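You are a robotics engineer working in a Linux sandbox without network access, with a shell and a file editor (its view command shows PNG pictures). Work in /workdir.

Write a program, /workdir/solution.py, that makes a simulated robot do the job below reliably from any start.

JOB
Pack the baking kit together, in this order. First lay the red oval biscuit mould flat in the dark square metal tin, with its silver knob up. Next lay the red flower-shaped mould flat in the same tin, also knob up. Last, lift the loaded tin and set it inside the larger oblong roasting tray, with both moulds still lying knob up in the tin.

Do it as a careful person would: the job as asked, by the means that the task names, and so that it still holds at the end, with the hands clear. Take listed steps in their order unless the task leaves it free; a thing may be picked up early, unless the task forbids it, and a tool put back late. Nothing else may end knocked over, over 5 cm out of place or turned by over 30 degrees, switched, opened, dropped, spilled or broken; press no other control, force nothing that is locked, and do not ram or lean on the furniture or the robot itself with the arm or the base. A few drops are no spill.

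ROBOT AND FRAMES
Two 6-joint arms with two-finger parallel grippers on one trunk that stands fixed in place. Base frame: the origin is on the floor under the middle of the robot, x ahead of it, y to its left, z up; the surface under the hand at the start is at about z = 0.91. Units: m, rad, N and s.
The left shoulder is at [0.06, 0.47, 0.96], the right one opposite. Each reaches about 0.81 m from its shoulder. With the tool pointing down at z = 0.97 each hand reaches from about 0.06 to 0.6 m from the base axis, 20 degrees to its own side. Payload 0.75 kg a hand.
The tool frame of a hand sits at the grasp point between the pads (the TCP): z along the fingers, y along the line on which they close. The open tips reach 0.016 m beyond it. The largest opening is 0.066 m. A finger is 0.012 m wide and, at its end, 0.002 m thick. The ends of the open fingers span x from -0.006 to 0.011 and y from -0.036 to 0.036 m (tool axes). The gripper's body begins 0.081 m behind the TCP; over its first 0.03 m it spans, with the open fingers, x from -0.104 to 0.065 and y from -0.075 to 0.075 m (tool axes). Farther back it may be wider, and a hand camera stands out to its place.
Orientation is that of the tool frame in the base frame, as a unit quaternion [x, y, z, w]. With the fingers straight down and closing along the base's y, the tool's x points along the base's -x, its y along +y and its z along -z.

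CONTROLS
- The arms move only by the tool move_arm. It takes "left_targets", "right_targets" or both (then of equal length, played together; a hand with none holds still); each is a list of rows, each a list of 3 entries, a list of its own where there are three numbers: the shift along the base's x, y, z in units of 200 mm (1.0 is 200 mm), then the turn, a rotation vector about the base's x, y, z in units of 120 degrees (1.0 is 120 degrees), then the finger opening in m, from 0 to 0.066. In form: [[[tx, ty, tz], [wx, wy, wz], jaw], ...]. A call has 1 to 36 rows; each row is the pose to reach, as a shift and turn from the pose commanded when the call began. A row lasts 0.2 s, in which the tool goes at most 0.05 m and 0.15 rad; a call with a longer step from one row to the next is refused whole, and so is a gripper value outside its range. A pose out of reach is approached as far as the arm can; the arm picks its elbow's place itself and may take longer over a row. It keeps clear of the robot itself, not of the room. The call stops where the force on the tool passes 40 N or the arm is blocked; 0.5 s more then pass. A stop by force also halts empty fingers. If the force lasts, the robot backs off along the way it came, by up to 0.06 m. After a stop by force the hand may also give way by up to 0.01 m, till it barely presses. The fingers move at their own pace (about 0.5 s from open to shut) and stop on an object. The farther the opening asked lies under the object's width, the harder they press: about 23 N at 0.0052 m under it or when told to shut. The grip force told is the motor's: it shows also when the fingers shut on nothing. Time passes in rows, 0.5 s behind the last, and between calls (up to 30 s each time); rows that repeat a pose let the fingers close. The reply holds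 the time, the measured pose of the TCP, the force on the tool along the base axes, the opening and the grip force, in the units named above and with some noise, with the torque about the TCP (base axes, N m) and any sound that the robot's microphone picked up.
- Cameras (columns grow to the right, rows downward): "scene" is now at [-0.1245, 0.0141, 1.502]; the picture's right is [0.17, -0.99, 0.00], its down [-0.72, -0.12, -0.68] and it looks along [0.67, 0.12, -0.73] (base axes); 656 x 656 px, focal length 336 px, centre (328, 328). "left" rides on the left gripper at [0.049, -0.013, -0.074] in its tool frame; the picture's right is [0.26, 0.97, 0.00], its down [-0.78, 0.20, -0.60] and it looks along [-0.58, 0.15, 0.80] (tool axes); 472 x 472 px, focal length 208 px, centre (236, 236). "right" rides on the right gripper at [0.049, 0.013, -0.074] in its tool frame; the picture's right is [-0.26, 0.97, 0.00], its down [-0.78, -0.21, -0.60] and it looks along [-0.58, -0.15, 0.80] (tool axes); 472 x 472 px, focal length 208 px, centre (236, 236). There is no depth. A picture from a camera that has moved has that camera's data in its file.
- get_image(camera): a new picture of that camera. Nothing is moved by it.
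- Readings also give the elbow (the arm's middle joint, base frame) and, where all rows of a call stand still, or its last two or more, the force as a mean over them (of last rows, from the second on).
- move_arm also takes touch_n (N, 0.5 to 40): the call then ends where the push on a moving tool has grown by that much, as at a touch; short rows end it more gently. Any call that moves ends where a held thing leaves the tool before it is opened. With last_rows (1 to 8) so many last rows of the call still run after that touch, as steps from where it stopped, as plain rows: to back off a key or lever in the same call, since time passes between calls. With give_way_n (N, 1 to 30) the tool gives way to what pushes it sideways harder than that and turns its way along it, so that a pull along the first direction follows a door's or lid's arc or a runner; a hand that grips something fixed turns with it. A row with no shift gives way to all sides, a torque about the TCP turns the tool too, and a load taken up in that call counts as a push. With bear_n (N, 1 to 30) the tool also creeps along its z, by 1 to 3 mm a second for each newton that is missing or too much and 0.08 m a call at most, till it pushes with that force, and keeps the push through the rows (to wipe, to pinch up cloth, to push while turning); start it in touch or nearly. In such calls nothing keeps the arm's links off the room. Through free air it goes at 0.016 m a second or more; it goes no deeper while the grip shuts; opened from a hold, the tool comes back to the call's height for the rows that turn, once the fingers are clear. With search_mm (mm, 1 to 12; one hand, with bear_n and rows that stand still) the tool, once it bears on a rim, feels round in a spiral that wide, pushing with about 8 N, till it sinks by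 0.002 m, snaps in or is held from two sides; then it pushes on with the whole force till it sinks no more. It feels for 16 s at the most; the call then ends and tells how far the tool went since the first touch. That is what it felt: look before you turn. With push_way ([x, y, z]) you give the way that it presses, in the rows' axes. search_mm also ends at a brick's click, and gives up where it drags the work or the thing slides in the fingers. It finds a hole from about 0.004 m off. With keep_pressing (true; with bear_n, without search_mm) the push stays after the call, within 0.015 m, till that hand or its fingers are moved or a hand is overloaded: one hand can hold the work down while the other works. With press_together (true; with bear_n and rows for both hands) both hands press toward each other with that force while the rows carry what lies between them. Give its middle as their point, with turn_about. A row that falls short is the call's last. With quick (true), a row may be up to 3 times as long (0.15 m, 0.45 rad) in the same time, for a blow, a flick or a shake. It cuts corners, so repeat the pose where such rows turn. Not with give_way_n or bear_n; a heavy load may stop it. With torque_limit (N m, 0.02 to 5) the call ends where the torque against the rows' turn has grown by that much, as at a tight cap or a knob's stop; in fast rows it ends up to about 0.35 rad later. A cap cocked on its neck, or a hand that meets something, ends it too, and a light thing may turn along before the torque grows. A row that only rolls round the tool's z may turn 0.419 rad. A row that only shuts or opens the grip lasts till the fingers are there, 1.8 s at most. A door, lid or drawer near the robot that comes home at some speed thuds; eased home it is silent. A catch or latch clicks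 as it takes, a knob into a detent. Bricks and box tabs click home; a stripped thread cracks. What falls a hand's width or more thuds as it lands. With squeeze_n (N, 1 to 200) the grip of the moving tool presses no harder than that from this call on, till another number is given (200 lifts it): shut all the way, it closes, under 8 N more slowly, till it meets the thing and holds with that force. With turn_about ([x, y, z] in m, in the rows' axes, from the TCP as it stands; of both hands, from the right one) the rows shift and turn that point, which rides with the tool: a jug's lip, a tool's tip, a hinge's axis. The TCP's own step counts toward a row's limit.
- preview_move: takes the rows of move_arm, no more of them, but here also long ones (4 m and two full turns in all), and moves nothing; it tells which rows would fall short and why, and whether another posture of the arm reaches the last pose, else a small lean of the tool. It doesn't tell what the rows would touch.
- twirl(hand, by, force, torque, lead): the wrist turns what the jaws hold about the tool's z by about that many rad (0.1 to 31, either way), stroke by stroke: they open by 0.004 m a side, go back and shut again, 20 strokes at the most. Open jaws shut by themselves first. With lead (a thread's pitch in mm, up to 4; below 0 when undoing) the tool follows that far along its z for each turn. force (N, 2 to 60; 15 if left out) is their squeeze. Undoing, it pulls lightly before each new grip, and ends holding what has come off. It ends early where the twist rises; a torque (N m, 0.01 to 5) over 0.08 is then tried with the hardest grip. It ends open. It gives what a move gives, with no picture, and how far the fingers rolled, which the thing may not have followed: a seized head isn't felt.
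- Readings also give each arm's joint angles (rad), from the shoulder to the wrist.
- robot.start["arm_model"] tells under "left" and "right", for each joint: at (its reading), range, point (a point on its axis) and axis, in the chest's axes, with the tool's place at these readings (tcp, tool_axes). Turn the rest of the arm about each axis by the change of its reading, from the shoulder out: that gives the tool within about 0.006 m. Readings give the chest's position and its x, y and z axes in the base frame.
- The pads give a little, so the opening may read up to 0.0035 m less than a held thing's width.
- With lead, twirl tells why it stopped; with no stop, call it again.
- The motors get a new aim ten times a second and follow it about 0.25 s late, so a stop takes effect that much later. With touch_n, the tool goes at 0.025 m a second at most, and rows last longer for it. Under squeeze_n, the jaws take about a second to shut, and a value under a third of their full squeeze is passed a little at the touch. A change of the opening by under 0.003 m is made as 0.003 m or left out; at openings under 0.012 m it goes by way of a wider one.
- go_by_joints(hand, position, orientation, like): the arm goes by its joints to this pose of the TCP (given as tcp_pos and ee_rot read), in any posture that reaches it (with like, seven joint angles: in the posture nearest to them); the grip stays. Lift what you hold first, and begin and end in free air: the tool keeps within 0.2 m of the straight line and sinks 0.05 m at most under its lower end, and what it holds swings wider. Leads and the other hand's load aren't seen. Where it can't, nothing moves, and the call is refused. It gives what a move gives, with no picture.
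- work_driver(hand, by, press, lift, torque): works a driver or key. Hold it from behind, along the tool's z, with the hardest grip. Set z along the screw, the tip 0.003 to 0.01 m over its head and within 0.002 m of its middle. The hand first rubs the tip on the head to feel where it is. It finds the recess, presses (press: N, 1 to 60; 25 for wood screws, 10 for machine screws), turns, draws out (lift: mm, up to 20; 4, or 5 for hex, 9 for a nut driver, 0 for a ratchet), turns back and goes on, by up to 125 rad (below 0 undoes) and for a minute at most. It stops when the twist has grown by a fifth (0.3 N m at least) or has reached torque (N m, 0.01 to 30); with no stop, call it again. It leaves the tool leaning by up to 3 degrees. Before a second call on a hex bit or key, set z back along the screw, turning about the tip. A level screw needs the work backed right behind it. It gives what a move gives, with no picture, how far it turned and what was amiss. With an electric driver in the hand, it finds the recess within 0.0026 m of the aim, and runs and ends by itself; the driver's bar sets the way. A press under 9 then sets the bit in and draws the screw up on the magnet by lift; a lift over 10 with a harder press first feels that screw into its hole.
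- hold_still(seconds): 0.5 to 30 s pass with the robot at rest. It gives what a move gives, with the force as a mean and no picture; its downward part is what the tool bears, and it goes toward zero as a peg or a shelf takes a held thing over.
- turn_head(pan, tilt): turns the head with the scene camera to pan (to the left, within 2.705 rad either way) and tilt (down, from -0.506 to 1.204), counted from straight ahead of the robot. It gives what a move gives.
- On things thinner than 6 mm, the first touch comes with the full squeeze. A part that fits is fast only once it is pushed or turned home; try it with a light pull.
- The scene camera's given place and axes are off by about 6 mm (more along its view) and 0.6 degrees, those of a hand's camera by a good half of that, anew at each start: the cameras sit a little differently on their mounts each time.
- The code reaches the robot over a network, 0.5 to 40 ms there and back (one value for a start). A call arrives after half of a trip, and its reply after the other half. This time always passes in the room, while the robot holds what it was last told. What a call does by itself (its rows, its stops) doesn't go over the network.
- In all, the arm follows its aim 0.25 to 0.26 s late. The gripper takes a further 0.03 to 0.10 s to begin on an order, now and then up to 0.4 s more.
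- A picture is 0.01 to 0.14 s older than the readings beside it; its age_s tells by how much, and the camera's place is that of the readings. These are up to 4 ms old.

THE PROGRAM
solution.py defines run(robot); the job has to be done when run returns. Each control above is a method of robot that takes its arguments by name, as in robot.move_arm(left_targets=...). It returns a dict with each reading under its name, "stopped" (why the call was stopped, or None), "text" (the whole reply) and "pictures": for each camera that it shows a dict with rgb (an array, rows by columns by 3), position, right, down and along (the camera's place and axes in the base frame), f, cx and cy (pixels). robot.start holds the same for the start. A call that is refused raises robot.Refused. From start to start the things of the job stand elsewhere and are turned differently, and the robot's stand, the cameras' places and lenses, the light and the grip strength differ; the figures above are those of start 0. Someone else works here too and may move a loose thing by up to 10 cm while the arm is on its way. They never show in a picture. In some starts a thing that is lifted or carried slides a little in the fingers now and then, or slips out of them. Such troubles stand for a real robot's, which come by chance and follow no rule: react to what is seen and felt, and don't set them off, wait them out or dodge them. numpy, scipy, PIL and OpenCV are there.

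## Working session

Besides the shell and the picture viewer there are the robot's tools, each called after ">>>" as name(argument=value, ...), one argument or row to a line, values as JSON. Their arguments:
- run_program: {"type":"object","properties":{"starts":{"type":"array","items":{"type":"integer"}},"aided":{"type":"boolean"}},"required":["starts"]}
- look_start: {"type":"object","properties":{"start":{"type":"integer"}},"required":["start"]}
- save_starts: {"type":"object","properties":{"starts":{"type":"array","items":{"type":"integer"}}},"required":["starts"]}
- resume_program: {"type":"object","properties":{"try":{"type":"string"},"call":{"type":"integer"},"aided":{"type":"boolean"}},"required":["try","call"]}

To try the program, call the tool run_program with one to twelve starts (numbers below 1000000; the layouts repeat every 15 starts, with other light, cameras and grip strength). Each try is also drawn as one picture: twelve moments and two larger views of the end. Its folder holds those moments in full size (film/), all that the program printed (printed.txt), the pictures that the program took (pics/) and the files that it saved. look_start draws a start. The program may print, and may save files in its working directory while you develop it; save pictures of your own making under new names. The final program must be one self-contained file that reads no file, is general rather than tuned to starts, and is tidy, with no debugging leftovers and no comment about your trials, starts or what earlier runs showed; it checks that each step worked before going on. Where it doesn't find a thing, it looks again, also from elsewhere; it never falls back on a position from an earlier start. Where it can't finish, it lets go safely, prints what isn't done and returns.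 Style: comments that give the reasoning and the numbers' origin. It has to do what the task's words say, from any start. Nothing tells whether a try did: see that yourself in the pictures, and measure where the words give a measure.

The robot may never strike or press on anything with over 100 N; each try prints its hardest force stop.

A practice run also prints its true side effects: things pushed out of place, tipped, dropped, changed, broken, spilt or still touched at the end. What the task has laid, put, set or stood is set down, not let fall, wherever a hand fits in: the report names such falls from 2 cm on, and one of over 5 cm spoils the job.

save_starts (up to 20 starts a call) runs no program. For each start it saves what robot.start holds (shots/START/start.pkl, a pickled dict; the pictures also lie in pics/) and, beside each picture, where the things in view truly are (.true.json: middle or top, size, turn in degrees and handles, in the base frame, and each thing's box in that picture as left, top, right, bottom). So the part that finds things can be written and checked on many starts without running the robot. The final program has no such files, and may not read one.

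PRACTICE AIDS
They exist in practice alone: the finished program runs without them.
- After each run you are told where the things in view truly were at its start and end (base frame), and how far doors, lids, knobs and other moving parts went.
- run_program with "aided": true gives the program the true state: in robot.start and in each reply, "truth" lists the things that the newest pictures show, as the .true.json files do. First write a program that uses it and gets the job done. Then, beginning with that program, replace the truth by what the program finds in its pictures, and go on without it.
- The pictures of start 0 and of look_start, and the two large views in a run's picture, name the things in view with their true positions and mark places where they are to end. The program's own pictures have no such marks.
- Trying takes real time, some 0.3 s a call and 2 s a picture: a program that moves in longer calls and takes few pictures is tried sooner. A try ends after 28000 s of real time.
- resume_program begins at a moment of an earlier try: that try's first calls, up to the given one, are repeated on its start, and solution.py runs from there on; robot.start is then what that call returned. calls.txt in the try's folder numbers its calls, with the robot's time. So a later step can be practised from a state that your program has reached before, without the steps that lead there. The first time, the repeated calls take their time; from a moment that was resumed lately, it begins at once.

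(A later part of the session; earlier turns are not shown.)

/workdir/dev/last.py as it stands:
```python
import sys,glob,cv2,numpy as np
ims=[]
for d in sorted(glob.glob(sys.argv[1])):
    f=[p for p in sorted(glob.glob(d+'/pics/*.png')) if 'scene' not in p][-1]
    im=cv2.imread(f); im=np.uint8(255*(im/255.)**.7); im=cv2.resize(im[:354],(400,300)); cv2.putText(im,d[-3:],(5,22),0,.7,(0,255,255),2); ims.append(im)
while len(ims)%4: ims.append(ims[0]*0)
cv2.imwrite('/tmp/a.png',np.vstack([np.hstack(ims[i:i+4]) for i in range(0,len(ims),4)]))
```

View /tmp/a.png

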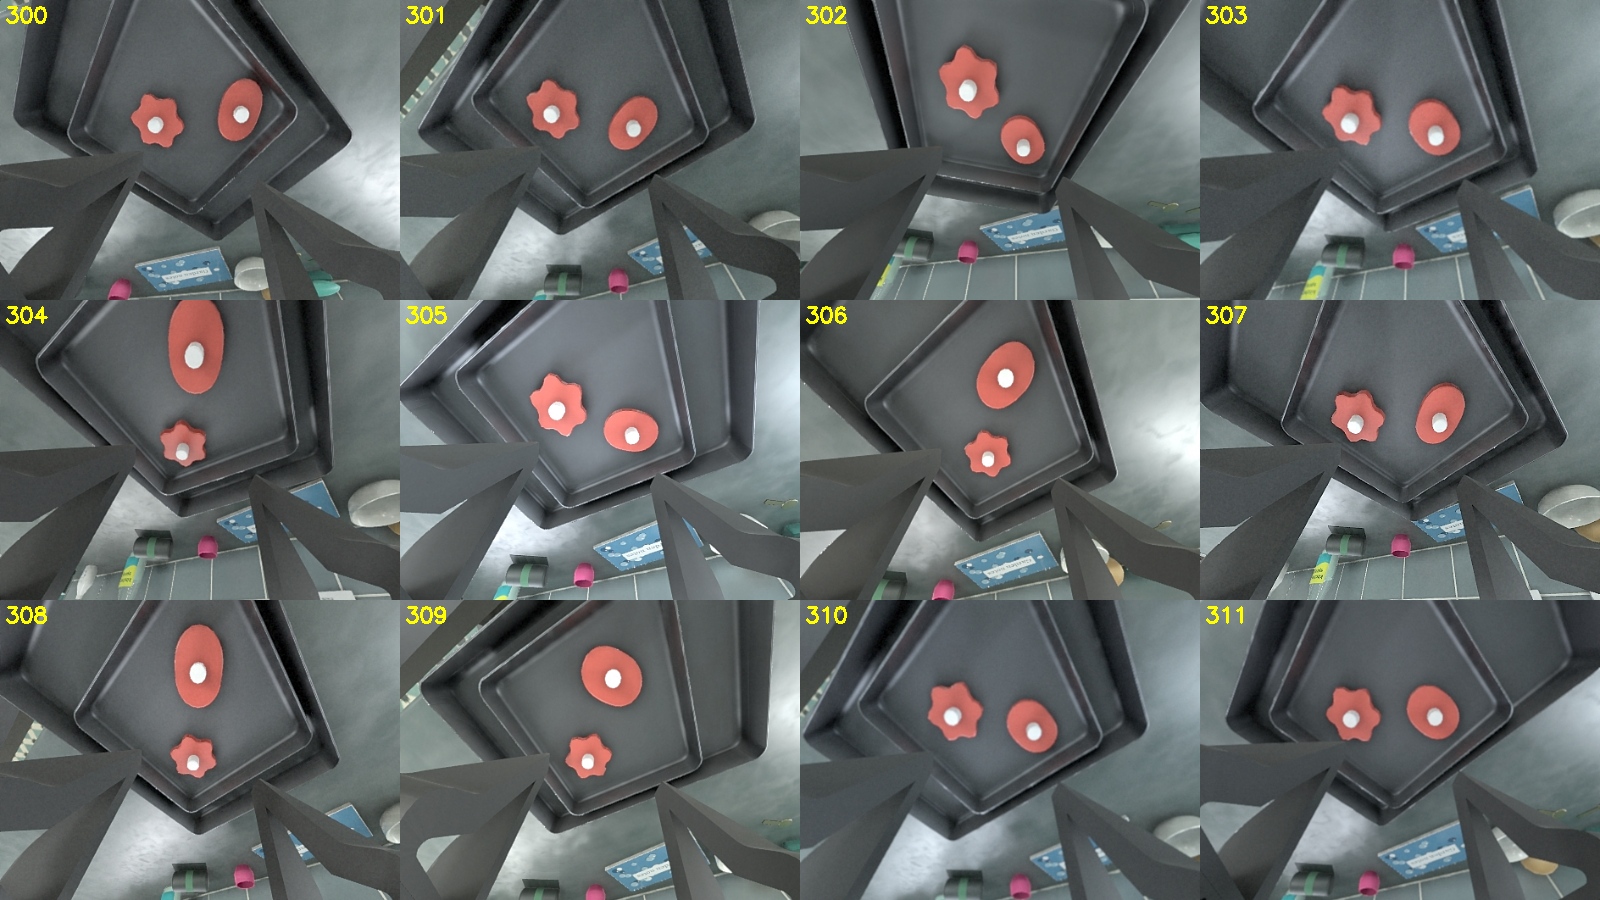

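View /tmp/b.png

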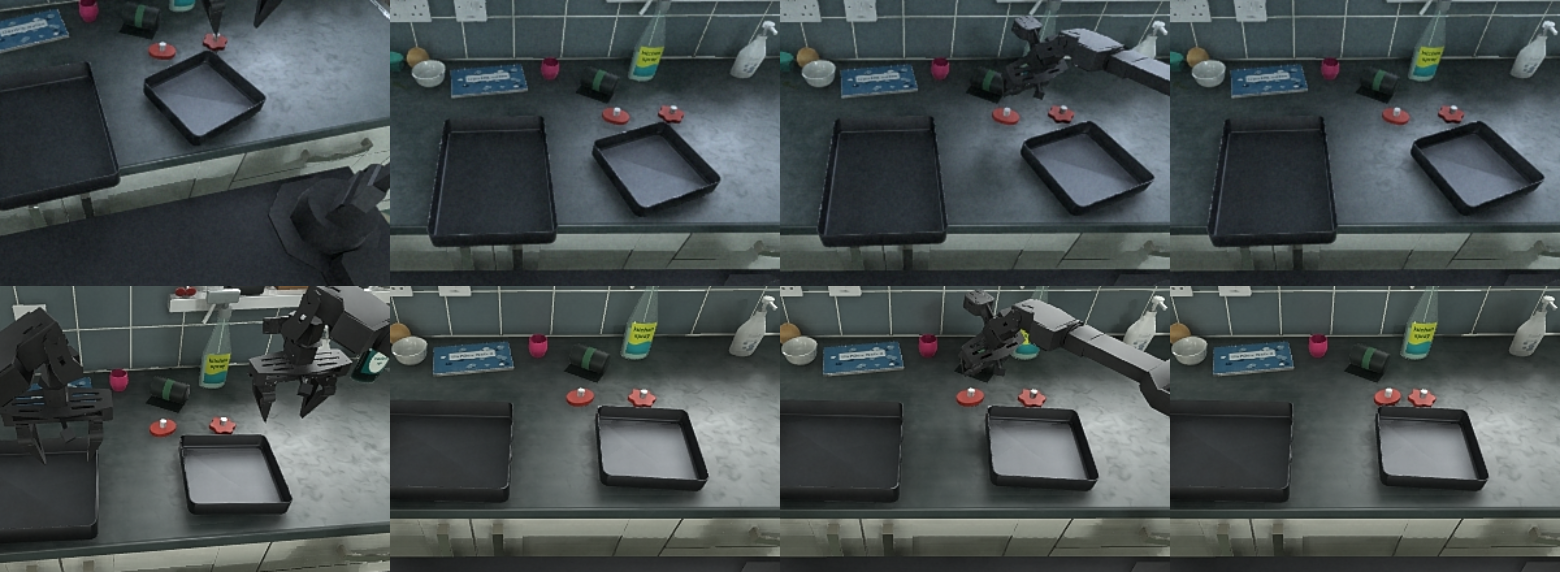

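```bash
cd /workdir; cmp solution.py runs/019_start311/solution.py && echo same; mkdir -p dev/v019; cp dev/p[1-6]_*.py solution.py dev/v019/
```

```text
same
```

>>> run_program(
  starts=[312,313,314,315,316,317,318,319,320,321,322,323],
)

```text
start 312: the program ran to its end; ended at 160 s after 112 calls; force stops 0; side effects: none; picture: runs/020_start312/film.png
truly, at the start (base frame, m): oval biscuit mould middle [0.557, -0.149, 0.925], turned 130.0 degrees; brownie tray top [0.384, -0.316, 0.914], turned -2.0 degrees; flower biscuit mould middle [0.575, -0.412, 0.925], turned -108.0 degrees; brownie tray middle [0.384, -0.316, 0.93], turned -2.0 degrees; roasting tray top [0.415, 0.118, 0.914], turned 51.0 degrees; gate key middle [0.705, 0.336, 0.911], turned -125.0 degrees; spray trigger middle [0.74, -0.33, 1.123], turned to -0.0 degrees (shut 0.0, open 22.0); shed key middle [0.731, 0.409, 0.911], turned -70.0 degrees; kitchen spray bottle middle [0.74, -0.363, 1.044], turned -90.0 degrees; roasting tray middle [0.415, 0.118, 0.935], turned 51.0 degrees; window top drawer middle [0.452, -0.639, 0.768], slid to 0.0 (shut 0.0, open 0.42); bin liner roll middle [0.676, -0.229, 0.938], turned -122.0 degrees; small white bowl middle [0.72, 0.248, 0.933], turned -90.0 degrees; dog brush middle [0.8, 0.39, 0.935], turned -96.0 degrees
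truly, at the end (base frame, m): oval biscuit mould middle [0.401, 0.158, 0.933], turned 179.0 degrees; brownie tray top [0.404, 0.105, 0.918], turned 54.0 degrees; flower biscuit mould middle [0.413, 0.064, 0.933], turned -36.0 degrees; brownie tray middle [0.404, 0.105, 0.934], turned 54.0 degrees; roasting tray top [0.415, 0.118, 0.914], turned 51.0 degrees; window top drawer middle [0.452, -0.639, 0.768], slid to 0.0 (shut 0.0, open 0.42)
truly, parts that move: spray trigger turns from 0 (shut) to 22 (open) degrees: -0 at the start, -0 to -0 on the way, -0 at the end; window top drawer slides from 0 (shut) to 420 (open) mm: 0 at the start, 0 to 0 on the way, 0 at the end; extractor wall switch turns from -9 (shut) to 9 (open) degrees: -9 at the start, -9 to -9 on the way, -9 at the end; soap plunger slides from 0 (shut) to 14 (open) mm: -0 at the start, -0 to -0 on the way, -0 at the end
The kit is packed.

start 313: the program ran to its end; ended at 167 s after 114 calls; force stops 0; side effects: none; picture: runs/020_start313/film.png
truly, at the start (base frame, m): oval biscuit mould middle [0.572, 0.017, 0.925], turned -109.0 degrees; brownie tray top [0.43, -0.159, 0.914], turned -172.0 degrees; flower biscuit mould middle [0.592, -0.252, 0.925], turned -102.0 degrees; brownie tray middle [0.43, -0.159, 0.93], turned -172.0 degrees; roasting tray top [0.33, 0.169, 0.914], turned 91.0 degrees; roasting tray middle [0.33, 0.169, 0.935], turned 91.0 degrees; bin liner roll middle [0.676, -0.129, 0.938], turned -122.0 degrees; spray trigger middle [0.74, -0.23, 1.123], turned to -0.0 degrees (shut 0.0, open 22.0)
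truly, at the end (base frame, m): oval biscuit mould middle [0.303, 0.201, 0.933], turned -122.0 degrees; brownie tray top [0.332, 0.149, 0.918], turned -179.0 degrees; flower biscuit mould middle [0.362, 0.126, 0.933], turned -94.0 degrees; brownie tray middle [0.332, 0.149, 0.934], turned -179.0 degrees; roasting tray top [0.33, 0.169, 0.914], turned 91.0 degrees; window top drawer middle [0.452, -0.539, 0.768], slid to 0.0 (shut 0.0, open 0.42)
truly, parts that move: spray trigger turns from 0 (shut) to 22 (open) degrees: -0 at the start, -0 to -0 on the way, -0 at the end; window top drawer slides from 0 (shut) to 420 (open) mm: 0 at the start, 0 to 0 on the way, 0 at the end; extractor wall switch turns from -9 (shut) to 9 (open) degrees: -9 at the start, -9 to -9 on the way, -9 at the end; soap plunger slides from 0 (shut) to 14 (open) mm: -0 at the start, -0 to -0 on the way, -0 at the end; window second drawer slides from 0 (shut) to 420 (open) mm: 0 at the start, 0 to 0 on the way, 0 at the end; left cupboard left door turns from 0 (shut) to 100 (open) degrees: 0 at the start, 0 to 0 on the way, 0 at the end
The kit is packed.

start 314: the program ran to its end; ended at 168 s after 118 calls; force stops 0; side effects: none; picture: runs/020_start314/film.png
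truly, at the start (base frame, m): oval biscuit mould middle [0.55, -0.13, 0.925], turned -90.0 degrees; brownie tray top [0.341, -0.184, 0.914], turned 63.0 degrees; flower biscuit mould middle [0.545, -0.278, 0.925], turned 108.0 degrees; brownie tray middle [0.341, -0.184, 0.93], turned 63.0 degrees; roasting tray top [0.452, 0.154, 0.914], turned -81.0 degrees; roasting tray middle [0.452, 0.154, 0.935], turned -81.0 degrees
truly, at the end (base frame, m): oval biscuit mould middle [0.483, 0.183, 0.933], turned -46.0 degrees; brownie tray top [0.456, 0.138, 0.918], turned 99.0 degrees; flower biscuit mould middle [0.429, 0.108, 0.933], turned 169.0 degrees; brownie tray middle [0.456, 0.138, 0.934], turned 99.0 degrees; roasting tray top [0.452, 0.154, 0.914], turned -81.0 degrees; window top drawer middle [0.452, -0.589, 0.768], slid to 0.0 (shut 0.0, open 0.42)
truly, parts that move: window top drawer slides from 0 (shut) to 420 (open) mm: 0 at the start, 0 to 0 on the way, 0 at the end; spray trigger turns from 0 (shut) to 22 (open) degrees: -0 at the start, -0 to -0 on the way, -0 at the end; extractor wall switch turns from -9 (shut) to 9 (open) degrees: -9 at the start, -9 to -9 on the way, -9 at the end; soap plunger slides from 0 (shut) to 14 (open) mm: -0 at the start, -0 to -0 on the way, -0 at the end; left cupboard right door turns from 0 (shut) to 100 (open) degrees: 0 at the start, 0 to 0 on the way, 0 at the end; back door socket right switch turns from -9 (shut) to 9 (open) degrees: -9 at the start, -9 to -9 on the way, -9 at the end; back door socket left switch turns from -9 (shut) to 9 (open) degrees: -9 at the start, -9 to -9 on the way, -9 at the end
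The kit is packed.

start 315: the program ran to its end; ended at 193 s after 133 calls; force stops 0; side effects: none; picture: runs/020_start315/film.png
truly, at the start (base frame, m): oval biscuit mould middle [0.58, -0.007, 0.925], turned 123.0 degrees; brownie tray top [0.372, -0.155, 0.914], turned -82.0 degrees; flower biscuit mould middle [0.561, -0.224, 0.925], turned 77.0 degrees; brownie tray middle [0.372, -0.155, 0.93], turned -82.0 degrees; roasting tray top [0.38, 0.277, 0.914], turned 39.0 degrees; roasting tray middle [0.38, 0.277, 0.935], turned 39.0 degrees
truly, at the end (base frame, m): oval biscuit mould middle [0.381, 0.324, 0.933], turned 145.0 degrees; brownie tray top [0.378, 0.271, 0.918], turned -51.0 degrees; flower biscuit mould middle [0.372, 0.232, 0.933], turned 139.0 degrees; brownie tray middle [0.378, 0.271, 0.934], turned -51.0 degrees; roasting tray top [0.38, 0.277, 0.914], turned 39.0 degrees; roasting tray middle [0.38, 0.277, 0.935], turned 39.0 degrees; window top drawer middle [0.452, -0.539, 0.768], slid to 0.0 (shut 0.0, open 0.42)
truly, parts that move: window top drawer slides from 0 (shut) to 420 (open) mm: 0 at the start, 0 to 0 on the way, 0 at the end; spray trigger turns from 0 (shut) to 22 (open) degrees: -0 at the start, -0 to -0 on the way, -0 at the end; extractor wall switch turns from -9 (shut) to 9 (open) degrees: -9 at the start, -9 to -9 on the way, -9 at the end; soap plunger slides from 0 (shut) to 14 (open) mm: -0 at the start, -0 to -0 on the way, -0 at the end; left cupboard right door turns from 0 (shut) to 100 (open) degrees: 0 at the start, 0 to 0 on the way, 0 at the end
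Setback: the flower mould has been moved.
The kit is packed.

start 316: the program ran to its end; ended at 141 s after 99 calls; force stops 0; side effects: none; picture: runs/020_start316/film.png
truly, at the start (base frame, m): oval biscuit mould middle [0.569, -0.071, 0.925], turned 107.0 degrees; brownie tray top [0.324, -0.232, 0.914], turned 170.0 degrees; flower biscuit mould middle [0.553, -0.386, 0.925], turned 163.0 degrees; brownie tray middle [0.324, -0.232, 0.93], turned 170.0 degrees; roasting tray top [0.373, 0.105, 0.914], turned 96.0 degrees; roasting tray middle [0.373, 0.105, 0.935], turned 96.0 degrees; spray trigger middle [0.74, -0.28, 1.123], turned to -0.0 degrees (shut 0.0, open 22.0)
truly, at the end (base frame, m): oval biscuit mould middle [0.404, 0.143, 0.933], turned 114.0 degrees; brownie tray top [0.373, 0.107, 0.918], turned -174.0 degrees; flower biscuit mould middle [0.344, 0.067, 0.933], turned -145.0 degrees; brownie tray middle [0.373, 0.107, 0.934], turned -174.0 degrees; roasting tray top [0.373, 0.105, 0.914], turned 96.0 degrees; window top drawer middle [0.452, -0.589, 0.768], slid to 0.0 (shut 0.0, open 0.42)
truly, parts that move: spray trigger turns from 0 (shut) to 22 (open) degrees: -0 at the start, -0 to -0 on the way, -0 at the end; window top drawer slides from 0 (shut) to 420 (open) mm: 0 at the start, 0 to 0 on the way, 0 at the end; extractor wall switch turns from -9 (shut) to 9 (open) degrees: -9 at the start, -9 to -9 on the way, -9 at the end; soap plunger slides from 0 (shut) to 14 (open) mm: -0 at the start, -0 to -0 on the way, -0 at the end
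The kit is packed.

start 317: the program ran to its end; ended at 170 s after 116 calls; force stops 0; side effects: none; picture: runs/020_start317/film.png
truly, at the start (base frame, m): oval biscuit mould middle [0.598, -0.168, 0.925], turned 179.0 degrees; brownie tray top [0.388, -0.277, 0.914], turned -49.0 degrees; flower biscuit mould middle [0.653, -0.336, 0.925], turned 123.0 degrees; brownie tray middle [0.388, -0.277, 0.93], turned -49.0 degrees; roasting tray top [0.463, 0.165, 0.914], turned 148.0 degrees; roasting tray middle [0.463, 0.165, 0.935], turned 148.0 degrees
truly, at the end (base frame, m): oval biscuit mould middle [0.533, 0.172, 0.933], turned -165.0 degrees; brownie tray top [0.478, 0.155, 0.918], turned -30.0 degrees; flower biscuit mould middle [0.442, 0.144, 0.933], turned 164.0 degrees; brownie tray middle [0.478, 0.155, 0.934], turned -30.0 degrees; roasting tray top [0.463, 0.165, 0.914], turned 148.0 degrees; window top drawer middle [0.502, -0.589, 0.768], slid to 0.0 (shut 0.0, open 0.42)
truly, parts that move: window top drawer slides from 0 (shut) to 420 (open) mm: 0 at the start, 0 to 0 on the way, 0 at the end; spray trigger turns from 0 (shut) to 22 (open) degrees: -0 at the start, -0 to -0 on the way, -0 at the end; soap plunger slides from 0 (shut) to 14 (open) mm: -0 at the start, -0 to -0 on the way, -0 at the end; window second drawer slides from 0 (shut) to 420 (open) mm: 0 at the start, 0 to 0 on the way, 0 at the end; extractor wall switch turns from -9 (shut) to 9 (open) degrees: -9 at the start, -9 to -9 on the way, -9 at the end; back door socket right switch turns from -9 (shut) to 9 (open) degrees: -9 at the start, -9 to -9 on the way, -9 at the end
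The kit is packed.

start 318: the program ran to its end; ended at 136 s after 93 calls; force stops 0; side effects: none; picture: runs/020_start318/film.png
truly, at the start (base frame, m): oval biscuit mould middle [0.552, -0.141, 0.925], turned -3.0 degrees; brownie tray top [0.373, -0.213, 0.914], turned 179.0 degrees; flower biscuit mould middle [0.535, -0.26, 0.925], turned -156.0 degrees; brownie tray middle [0.373, -0.213, 0.93], turned 179.0 degrees; roasting tray top [0.438, 0.081, 0.914], turned -171.0 degrees; roasting tray middle [0.438, 0.081, 0.935], turned -171.0 degrees; bin liner roll middle [0.676, -0.179, 0.938], turned -122.0 degrees
truly, at the end (base frame, m): oval biscuit mould middle [0.487, 0.129, 0.933], turned 14.0 degrees; brownie tray top [0.454, 0.087, 0.918], turned -172.0 degrees; flower biscuit mould middle [0.429, 0.053, 0.933], turned -130.0 degrees; brownie tray middle [0.454, 0.087, 0.934], turned -172.0 degrees; roasting tray top [0.438, 0.081, 0.914], turned -171.0 degrees; window top drawer middle [0.452, -0.589, 0.768], slid to 0.0 (shut 0.0, open 0.42)
truly, parts that move: window top drawer slides from 0 (shut) to 420 (open) mm: 0 at the start, 0 to 0 on the way, 0 at the end; spray trigger turns from 0 (shut) to 22 (open) degrees: -0 at the start, -0 to -0 on the way, -0 at the end; extractor wall switch turns from -9 (shut) to 9 (open) degrees: -9 at the start, -9 to -9 on the way, -9 at the end; soap plunger slides from 0 (shut) to 14 (open) mm: -0 at the start, -0 to -0 on the way, -0 at the end; left cupboard right door turns from 0 (shut) to 100 (open) degrees: 0 at the start, 0 to 0 on the way, 0 at the end
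The kit is packed.

start 319: the program ran to its end; ended at 129 s after 94 calls; force stops 0; side effects: none; picture: runs/020_start319/film.png
truly, at the start (base frame, m): oval biscuit mould middle [0.537, -0.173, 0.925], turned -98.0 degrees; brownie tray top [0.382, -0.37, 0.914], turned 100.0 degrees; flower biscuit mould middle [0.556, -0.373, 0.925], turned -103.0 degrees; brownie tray middle [0.382, -0.37, 0.93], turned 100.0 degrees; roasting tray top [0.425, 0.07, 0.914], turned 178.0 degrees; spray trigger middle [0.74, -0.33, 1.123], turned to -0.0 degrees (shut 0.0, open 22.0); kitchen spray bottle middle [0.74, -0.363, 1.044], turned -90.0 degrees; bin liner roll middle [0.676, -0.229, 0.938], turned -122.0 degrees; gate key middle [0.705, 0.336, 0.911], turned -125.0 degrees; shed key middle [0.731, 0.409, 0.911], turned -70.0 degrees; small white bowl middle [0.72, 0.248, 0.933], turned -90.0 degrees; window top drawer middle [0.452, -0.639, 0.768], slid to 0.0 (shut 0.0, open 0.42); roasting tray middle [0.425, 0.07, 0.935], turned 178.0 degrees; dog brush middle [0.8, 0.39, 0.935], turned -96.0 degrees
truly, at the end (base frame, m): oval biscuit mould middle [0.425, 0.085, 0.933], turned -34.0 degrees; brownie tray top [0.447, 0.06, 0.918], turned 176.0 degrees; flower biscuit mould middle [0.485, 0.013, 0.933], turned -30.0 degrees; brownie tray middle [0.447, 0.06, 0.934], turned 176.0 degrees; roasting tray top [0.425, 0.07, 0.914], turned 178.0 degrees; window top drawer middle [0.452, -0.639, 0.768], slid to 0.0 (shut 0.0, open 0.42)
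truly, parts that move: spray trigger turns from 0 (shut) to 22 (open) degrees: -0 at the start, -0 to -0 on the way, -0 at the end; window top drawer slides from 0 (shut) to 420 (open) mm: 0 at the start, 0 to 0 on the way, 0 at the end; extractor wall switch turns from -9 (shut) to 9 (open) degrees: -9 at the start, -9 to -9 on the way, -9 at the end; soap plunger slides from 0 (shut) to 14 (open) mm: -0 at the start, -0 to -0 on the way, -0 at the end; window second drawer slides from 0 (shut) to 420 (open) mm: 0 at the start, 0 to 0 on the way, 0 at the end; left cupboard right door turns from 0 (shut) to 100 (open) degrees: 0 at the start, 0 to 0 on the way, 0 at the end
The kit is packed.

start 320: the program ran to its end; ended at 179 s after 134 calls; force stops 0; side effects: none; picture: runs/020_start320/film.png
truly, at the start (base frame, m): oval biscuit mould middle [0.543, -0.116, 0.925], turned -106.0 degrees; brownie tray top [0.364, -0.268, 0.914], turned 24.0 degrees; flower biscuit mould middle [0.555, -0.224, 0.925], turned 4.0 degrees; brownie tray middle [0.364, -0.268, 0.93], turned 24.0 degrees; roasting tray top [0.421, 0.105, 0.914], turned -90.0 degrees; gate key middle [0.705, 0.336, 0.911], turned -125.0 degrees; shed key middle [0.731, 0.409, 0.911], turned -70.0 degrees; bin liner roll middle [0.676, -0.229, 0.938], turned -122.0 degrees; roasting tray middle [0.421, 0.105, 0.935], turned -90.0 degrees; spray trigger middle [0.74, -0.33, 1.123], turned to -0.0 degrees (shut 0.0, open 22.0); small white bowl middle [0.72, 0.248, 0.933], turned -90.0 degrees; kitchen spray bottle middle [0.74, -0.363, 1.044], turned -90.0 degrees; dog brush middle [0.8, 0.39, 0.935], turned -96.0 degrees
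truly, at the end (base frame, m): oval biscuit mould middle [0.467, 0.126, 0.933], turned -127.0 degrees; brownie tray top [0.428, 0.088, 0.918], turned 0.0 degrees; flower biscuit mould middle [0.405, 0.059, 0.933], turned -17.0 degrees; brownie tray middle [0.428, 0.088, 0.934], turned 0.0 degrees; roasting tray top [0.421, 0.105, 0.914], turned -90.0 degrees; window top drawer middle [0.452, -0.639, 0.768], slid to 0.0 (shut 0.0, open 0.42)
truly, parts that move: spray trigger turns from 0 (shut) to 22 (open) degrees: -0 at the start, -0 to -0 on the way, -0 at the end; window top drawer slides from 0 (shut) to 420 (open) mm: 0 at the start, 0 to 0 on the way, 0 at the end; extractor wall switch turns from -9 (shut) to 9 (open) degrees: -9 at the start, -9 to -9 on the way, -9 at the end; window second drawer slides from 0 (shut) to 420 (open) mm: 0 at the start, 0 to 0 on the way, 0 at the end; back door socket right switch turns from -9 (shut) to 9 (open) degrees: -9 at the start, -9 to -9 on the way, -9 at the end; back door socket left switch turns from -9 (shut) to 9 (open) degrees: -9 at the start, -9 to -9 on the way, -9 at the end
The kit is packed.

start 321: the program ran to its end; ended at 191 s after 132 calls; force stops 0; side effects: none; picture: runs/020_start321/film.png
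truly, at the start (base frame, m): oval biscuit mould middle [0.478, -0.124, 0.925], turned -170.0 degrees; brownie tray top [0.311, -0.266, 0.914], turned -88.0 degrees; flower biscuit mould middle [0.514, -0.34, 0.925], turned -9.0 degrees; brownie tray middle [0.311, -0.266, 0.93], turned -88.0 degrees; roasting tray top [0.405, 0.207, 0.914], turned 12.0 degrees; roasting tray middle [0.405, 0.207, 0.935], turned 12.0 degrees; gate key middle [0.705, 0.386, 0.911], turned -125.0 degrees; shed key middle [0.731, 0.459, 0.911], turned -70.0 degrees; bin liner roll middle [0.676, -0.179, 0.938], turned -122.0 degrees; small white bowl middle [0.72, 0.298, 0.933], turned -90.0 degrees; spray trigger middle [0.74, -0.28, 1.123], turned to -0.0 degrees (shut 0.0, open 22.0); kitchen spray bottle middle [0.74, -0.313, 1.044], turned -90.0 degrees; dog brush middle [0.8, 0.44, 0.935], turned -96.0 degrees; back door socket left switch middle [0.831, 0.373, 1.109], turned to -9.0 degrees (shut -9.0, open 9.0); back door socket right switch middle [0.831, 0.355, 1.109], turned to -9.0 degrees (shut -9.0, open 9.0)
truly, at the end (base frame, m): oval biscuit mould middle [0.389, 0.249, 0.933], turned -72.0 degrees; brownie tray top [0.433, 0.214, 0.918], turned 10.0 degrees; flower biscuit mould middle [0.462, 0.197, 0.933], turned 107.0 degrees; brownie tray middle [0.433, 0.214, 0.934], turned 10.0 degrees; roasting tray top [0.405, 0.207, 0.914], turned 12.0 degrees; window top drawer middle [0.452, -0.589, 0.768], slid to 0.0 (shut 0.0, open 0.42)
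truly, parts that move: spray trigger turns from 0 (shut) to 22 (open) degrees: -0 at the start, -0 to -0 on the way, -0 at the end; back door socket left switch turns from -9 (shut) to 9 (open) degrees: -9 at the start, -9 to -9 on the way, -9 at the end; back door socket right switch turns from -9 (shut) to 9 (open) degrees: -9 at the start, -9 to -9 on the way, -9 at the end; window top drawer slides from 0 (shut) to 420 (open) mm: 0 at the start, 0 to 0 on the way, 0 at the end; soap plunger slides from 0 (shut) to 14 (open) mm: -0 at the start, -0 to -0 on the way, -0 at the end; window second drawer slides from 0 (shut) to 420 (open) mm: 0 at the start, 0 to 0 on the way, 0 at the end; left cupboard left door turns from 0 (shut) to 100 (open) degrees: 0 at the start, 0 to 0 on the way, 0 at the end; extractor wall switch turns from -9 (shut) to 9 (open) degrees: -9 at the start, -9 to -9 on the way, -9 at the end
Setback: the right arm stopped: stopped in row 5 (right hand): the held thing left the tool; the commanded pose is now the measured one.
The kit is packed.

start 322: the program ran to its end; ended at 136 s after 94 calls; force stops 0; side effects: none; picture: runs/020_start322/film.png
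truly, at the start (base frame, m): oval biscuit mould middle [0.541, -0.158, 0.925], turned -63.0 degrees; brownie tray top [0.342, -0.264, 0.914], turned -176.0 degrees; flower biscuit mould middle [0.523, -0.327, 0.925], turned -26.0 degrees; brownie tray middle [0.342, -0.264, 0.93], turned -176.0 degrees; roasting tray top [0.441, 0.063, 0.914], turned 19.0 degrees; gate key middle [0.705, 0.336, 0.911], turned -125.0 degrees; shed key middle [0.731, 0.409, 0.911], turned -70.0 degrees; bin liner roll middle [0.676, -0.229, 0.938], turned -122.0 degrees; spray trigger middle [0.74, -0.33, 1.123], turned to -0.0 degrees (shut 0.0, open 22.0); kitchen spray bottle middle [0.74, -0.363, 1.044], turned -90.0 degrees; small white bowl middle [0.72, 0.248, 0.933], turned -90.0 degrees; roasting tray middle [0.441, 0.063, 0.935], turned 19.0 degrees; dog brush middle [0.8, 0.39, 0.935], turned -96.0 degrees
truly, at the end (base frame, m): oval biscuit mould middle [0.475, 0.106, 0.933], turned -46.0 degrees; brownie tray top [0.447, 0.064, 0.918], turned -162.0 degrees; flower biscuit mould middle [0.429, 0.017, 0.933], turned 4.0 degrees; brownie tray middle [0.447, 0.064, 0.934], turned -162.0 degrees; roasting tray top [0.441, 0.063, 0.914], turned 19.0 degrees; window top drawer middle [0.452, -0.639, 0.768], slid to 0.0 (shut 0.0, open 0.42)
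truly, parts that move: spray trigger turns from 0 (shut) to 22 (open) degrees: -0 at the start, -0 to -0 on the way, -0 at the end; window top drawer slides from 0 (shut) to 420 (open) mm: 0 at the start, 0 to 0 on the way, 0 at the end; extractor wall switch turns from -9 (shut) to 9 (open) degrees: -9 at the start, -9 to -9 on the way, -9 at the end; soap plunger slides from 0 (shut) to 14 (open) mm: -0 at the start, -0 to -0 on the way, -0 at the end; left cupboard right door turns from 0 (shut) to 100 (open) degrees: 0 at the start, 0 to 0 on the way, 0 at the end
The kit is packed.

start 323: the program ran to its end; ended at 147 s after 105 calls; force stops 0; side effects: none; picture: runs/020_start323/film.png
truly, at the start (base frame, m): oval biscuit mould middle [0.558, -0.259, 0.925], turned 69.0 degrees; brownie tray top [0.376, -0.302, 0.914], turned -70.0 degrees; flower biscuit mould middle [0.564, -0.405, 0.925], turned -34.0 degrees; brownie tray middle [0.376, -0.302, 0.93], turned -70.0 degrees; roasting tray top [0.35, 0.047, 0.914], turned -178.0 degrees; gate key middle [0.705, 0.336, 0.911], turned -125.0 degrees; shed key middle [0.731, 0.409, 0.911], turned -70.0 degrees; bin liner roll middle [0.676, -0.229, 0.938], turned -122.0 degrees; spray trigger middle [0.74, -0.33, 1.123], turned to -0.0 degrees (shut 0.0, open 22.0); roasting tray middle [0.35, 0.047, 0.935], turned -178.0 degrees; small white bowl middle [0.72, 0.248, 0.933], turned -90.0 degrees; kitchen spray bottle middle [0.74, -0.363, 1.044], turned -90.0 degrees; dog brush middle [0.8, 0.39, 0.935], turned -96.0 degrees
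truly, at the end (base frame, m): oval biscuit mould middle [0.396, 0.087, 0.933], turned 139.0 degrees; brownie tray top [0.372, 0.051, 0.918], turned 1.0 degrees; flower biscuit mould middle [0.331, 0.007, 0.933], turned 67.0 degrees; brownie tray middle [0.372, 0.051, 0.934], turned 1.0 degrees; roasting tray top [0.35, 0.047, 0.914], turned -178.0 degrees; window top drawer middle [0.452, -0.639, 0.768], slid to 0.0 (shut 0.0, open 0.42)
truly, parts that move: spray trigger turns from 0 (shut) to 22 (open) degrees: -0 at the start, -0 to -0 on the way, -0 at the end; window top drawer slides from 0 (shut) to 420 (open) mm: 0 at the start, 0 to 0 on the way, 0 at the end; soap plunger slides from 0 (shut) to 14 (open) mm: -0 at the start, -0 to -0 on the way, -0 at the end; window second drawer slides from 0 (shut) to 420 (open) mm: 0 at the start, 0 to 0 on the way, 0 at the end; left cupboard right door turns from 0 (shut) to 100 (open) degrees: 0 at the start, 0 to 0 on the way, 0 at the end
Setback: the flower mould has been moved.
The kit is packed.
```

```bash
cd /workdir; python dev/last.py 'runs/020_*'; head -3 runs/020_start321/calls.txt | cut -c1-200; grep -n -i "left the tool\|stop" runs/020_start321/calls.txt | cut -c1-200; for r in 321 320 312; do echo $r; ls runs/020_start$r/pics | grep png | sed 's/.png//; s/_scene/S/; s/_right/R/; s/_left/L/' | tr '\n' ' '; echo; done; python - <<'E'
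import glob,cv2,numpy as np
rows=[]
for r,sel in (('321',slice(7,15)),('320',slice(-9,-1))):
    fs=[p for p in sorted(glob.glob(f'/workdir/runs/020_start{r}/pics/*scene.png'))][sel]
    ims=[]
    for f in fs:
        im=cv2.resize(np.uint8(255*(cv2.imread(f)[200:420,200:500]/255.)**.7),None,fx=1.3,fy=1.3); cv2.putText(im,r+' '+f[-13:-10],(5,20),0,.6,(0,255,255),2); ims.append(im)
    while len(ims)<8: ims.append(ims[0]*0)
    rows+= [np.hstack(ims[:4]),np.hstack(ims[4:])]
cv2.imwrite('/tmp/b.png',np.vstack(rows))
E
```

```text
1 3.0 s move_arm
2 4.9 s move_arm
3 6.0 s turn_head
321
000L 000R 000S 005S 007R 010R 012R 014S 016R 024S 033R 037S 040R 042R 044S 046R 055S 063R 067S 070R 072R 074S 086S 089R 091R 093S 100S 103S 105S 107L 109L 113L 115L 130S 133S 136S 146S 148L 150L 
320
000L 000R 000S 005S 007R 010R 012R 014S 017R 027S 035R 039S 042R 044R 046S 053R 066S 075R 079S 082R 084R 086S 093S 098S 100L 102L 105L 107L 128S 131S 133S 135S 139S 149S 151L 153L 
312
000L 000R 000S 004S 006R 009R 011R 013S 016R 025S 036R 039S 042R 044R 046S 049R 058S 066R 070S 073R 075R 077S 084S 087S 089S 091L 093L 096L 098L 113S 116S 125S 127L 129L 
```

View /tmp/a.png

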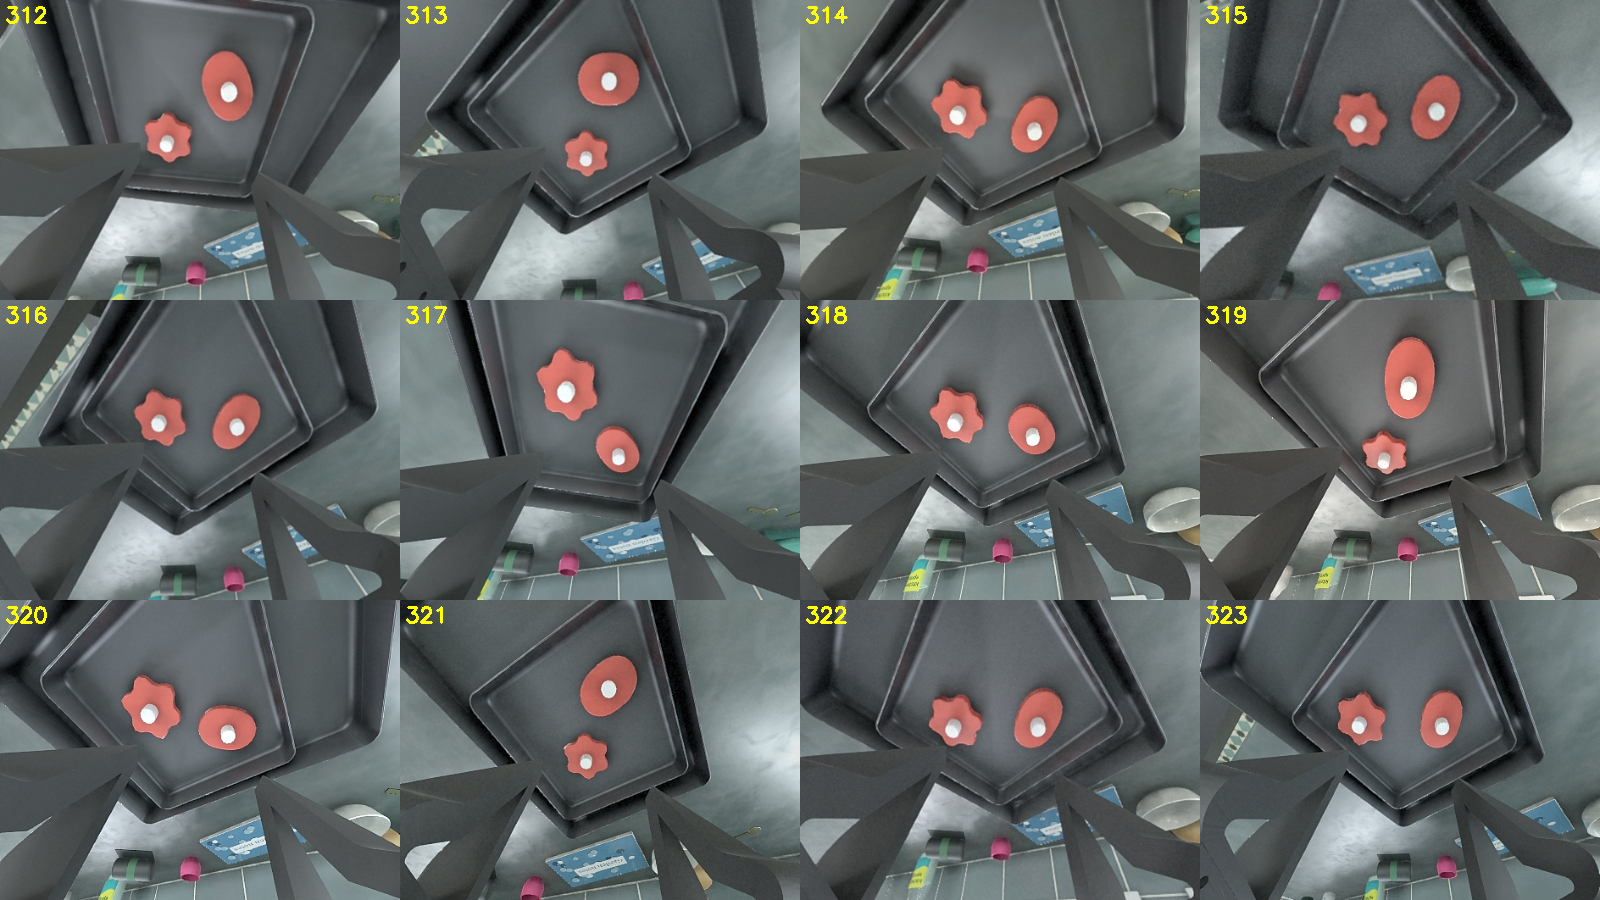

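View /tmp/b.png

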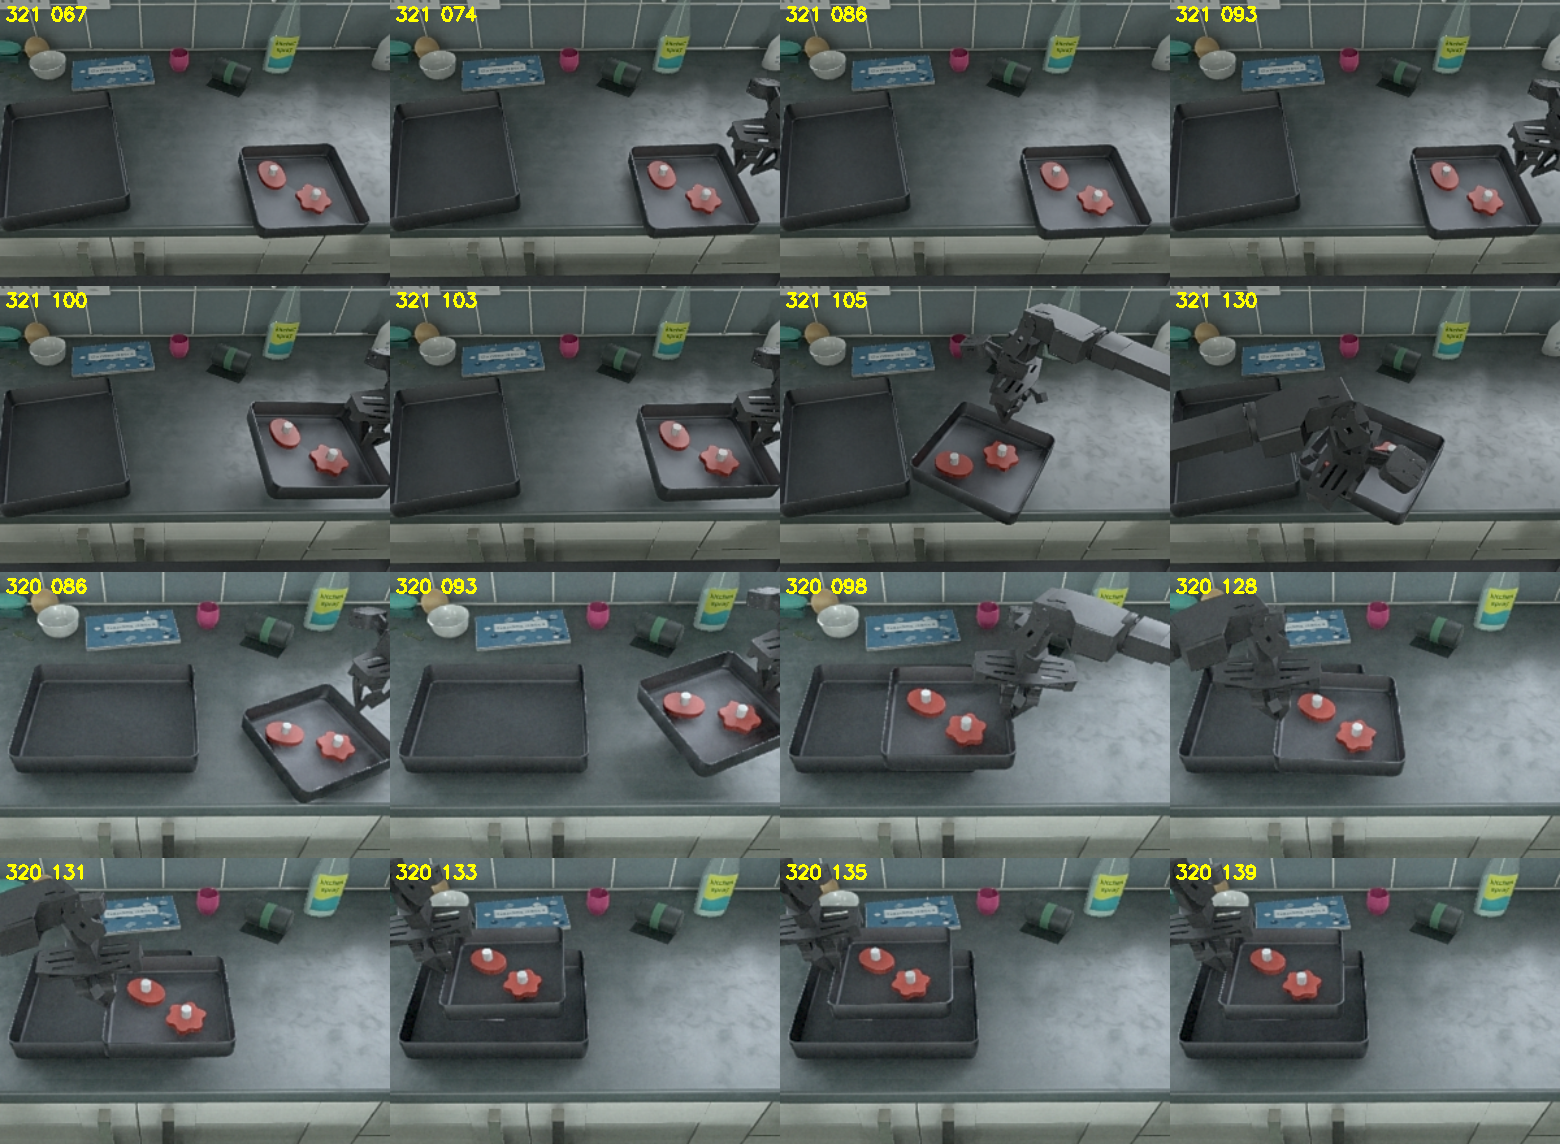

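```bash
cd /workdir; python - <<'E'
import glob,cv2,numpy as np
rows=[]
for r in ('315','323'):
    fs=sorted(glob.glob(f'/workdir/runs/020_start{r}/pics/*scene.png'))[4:7]
    ims=[]
    for f in fs:
        im=cv2.resize(np.uint8(255*(cv2.imread(f)[200:420,260:560]/255.)**.7),None,fx=1.3,fy=1.3); cv2.putText(im,r+' '+f[-13:-10],(5,20),0,.6,(0,255,255),2); ims.append(im)
    rows.append(np.hstack(ims))
cv2.imwrite('/tmp/b.png',np.vstack(rows))
E
cmp solution.py runs/020_start323/solution.py && echo "solution.py is the tested file"; grep -c -i "truth\|pickle\|debug\|open(" solution.py; tail -34 solution.py
```

```text
solution.py is the tested file
0
            aside = -aside or 0.012              # it caught on one of the long sides: try both
    raise Setback("the tin doesn't go into the tray")


# ---------------------------------------------------------------------------------------------
# The job
# ---------------------------------------------------------------------------------------------
def run(robot):
    scene, done = Scene(robot), set()
    steps = [OVAL, FLOWER, TIN.name]
    for _ in range(12):                          # three steps, a last look, and room for setbacks
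        try:
            for arm in scene.arms:
                arm.let_go()
            scene.survey()
            # A mould counts once it was laid, and for as long as it stays flat in the tin.
            done &= {kind for kind, place in scene.load.items() if lies_flat(place)}
            if scene.tin_is_seated():
                done.add(TIN.name)
            step = next((step for step in steps if step not in done), None)
            if step is None:
                print("The kit is packed.")
                return
            if step == TIN.name:
                set_tin(scene)
            elif lay_mould(scene, step):
                done.add(step)
        except (Setback, robot.Refused) as setback:
            print(f"Setback: {setback}.")
    for arm in scene.arms:
        with suppress(Setback, robot.Refused):
            arm.let_go()
            arm.park()
    print("Not in place:", ", ".join(step for step in steps if step not in done) or "(unchecked)")
```

View /tmp/b.png

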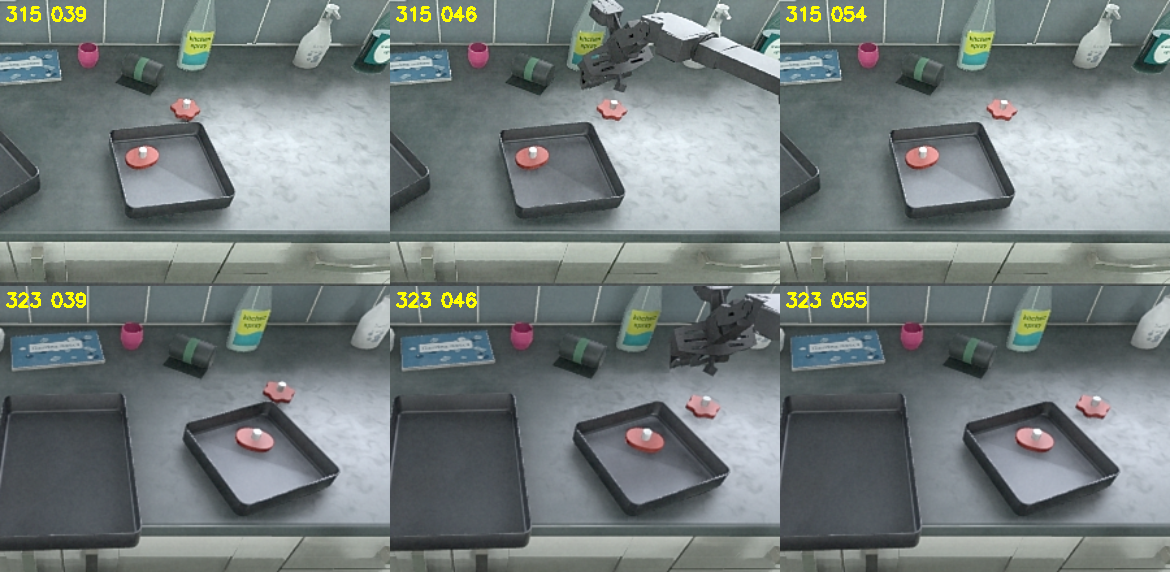

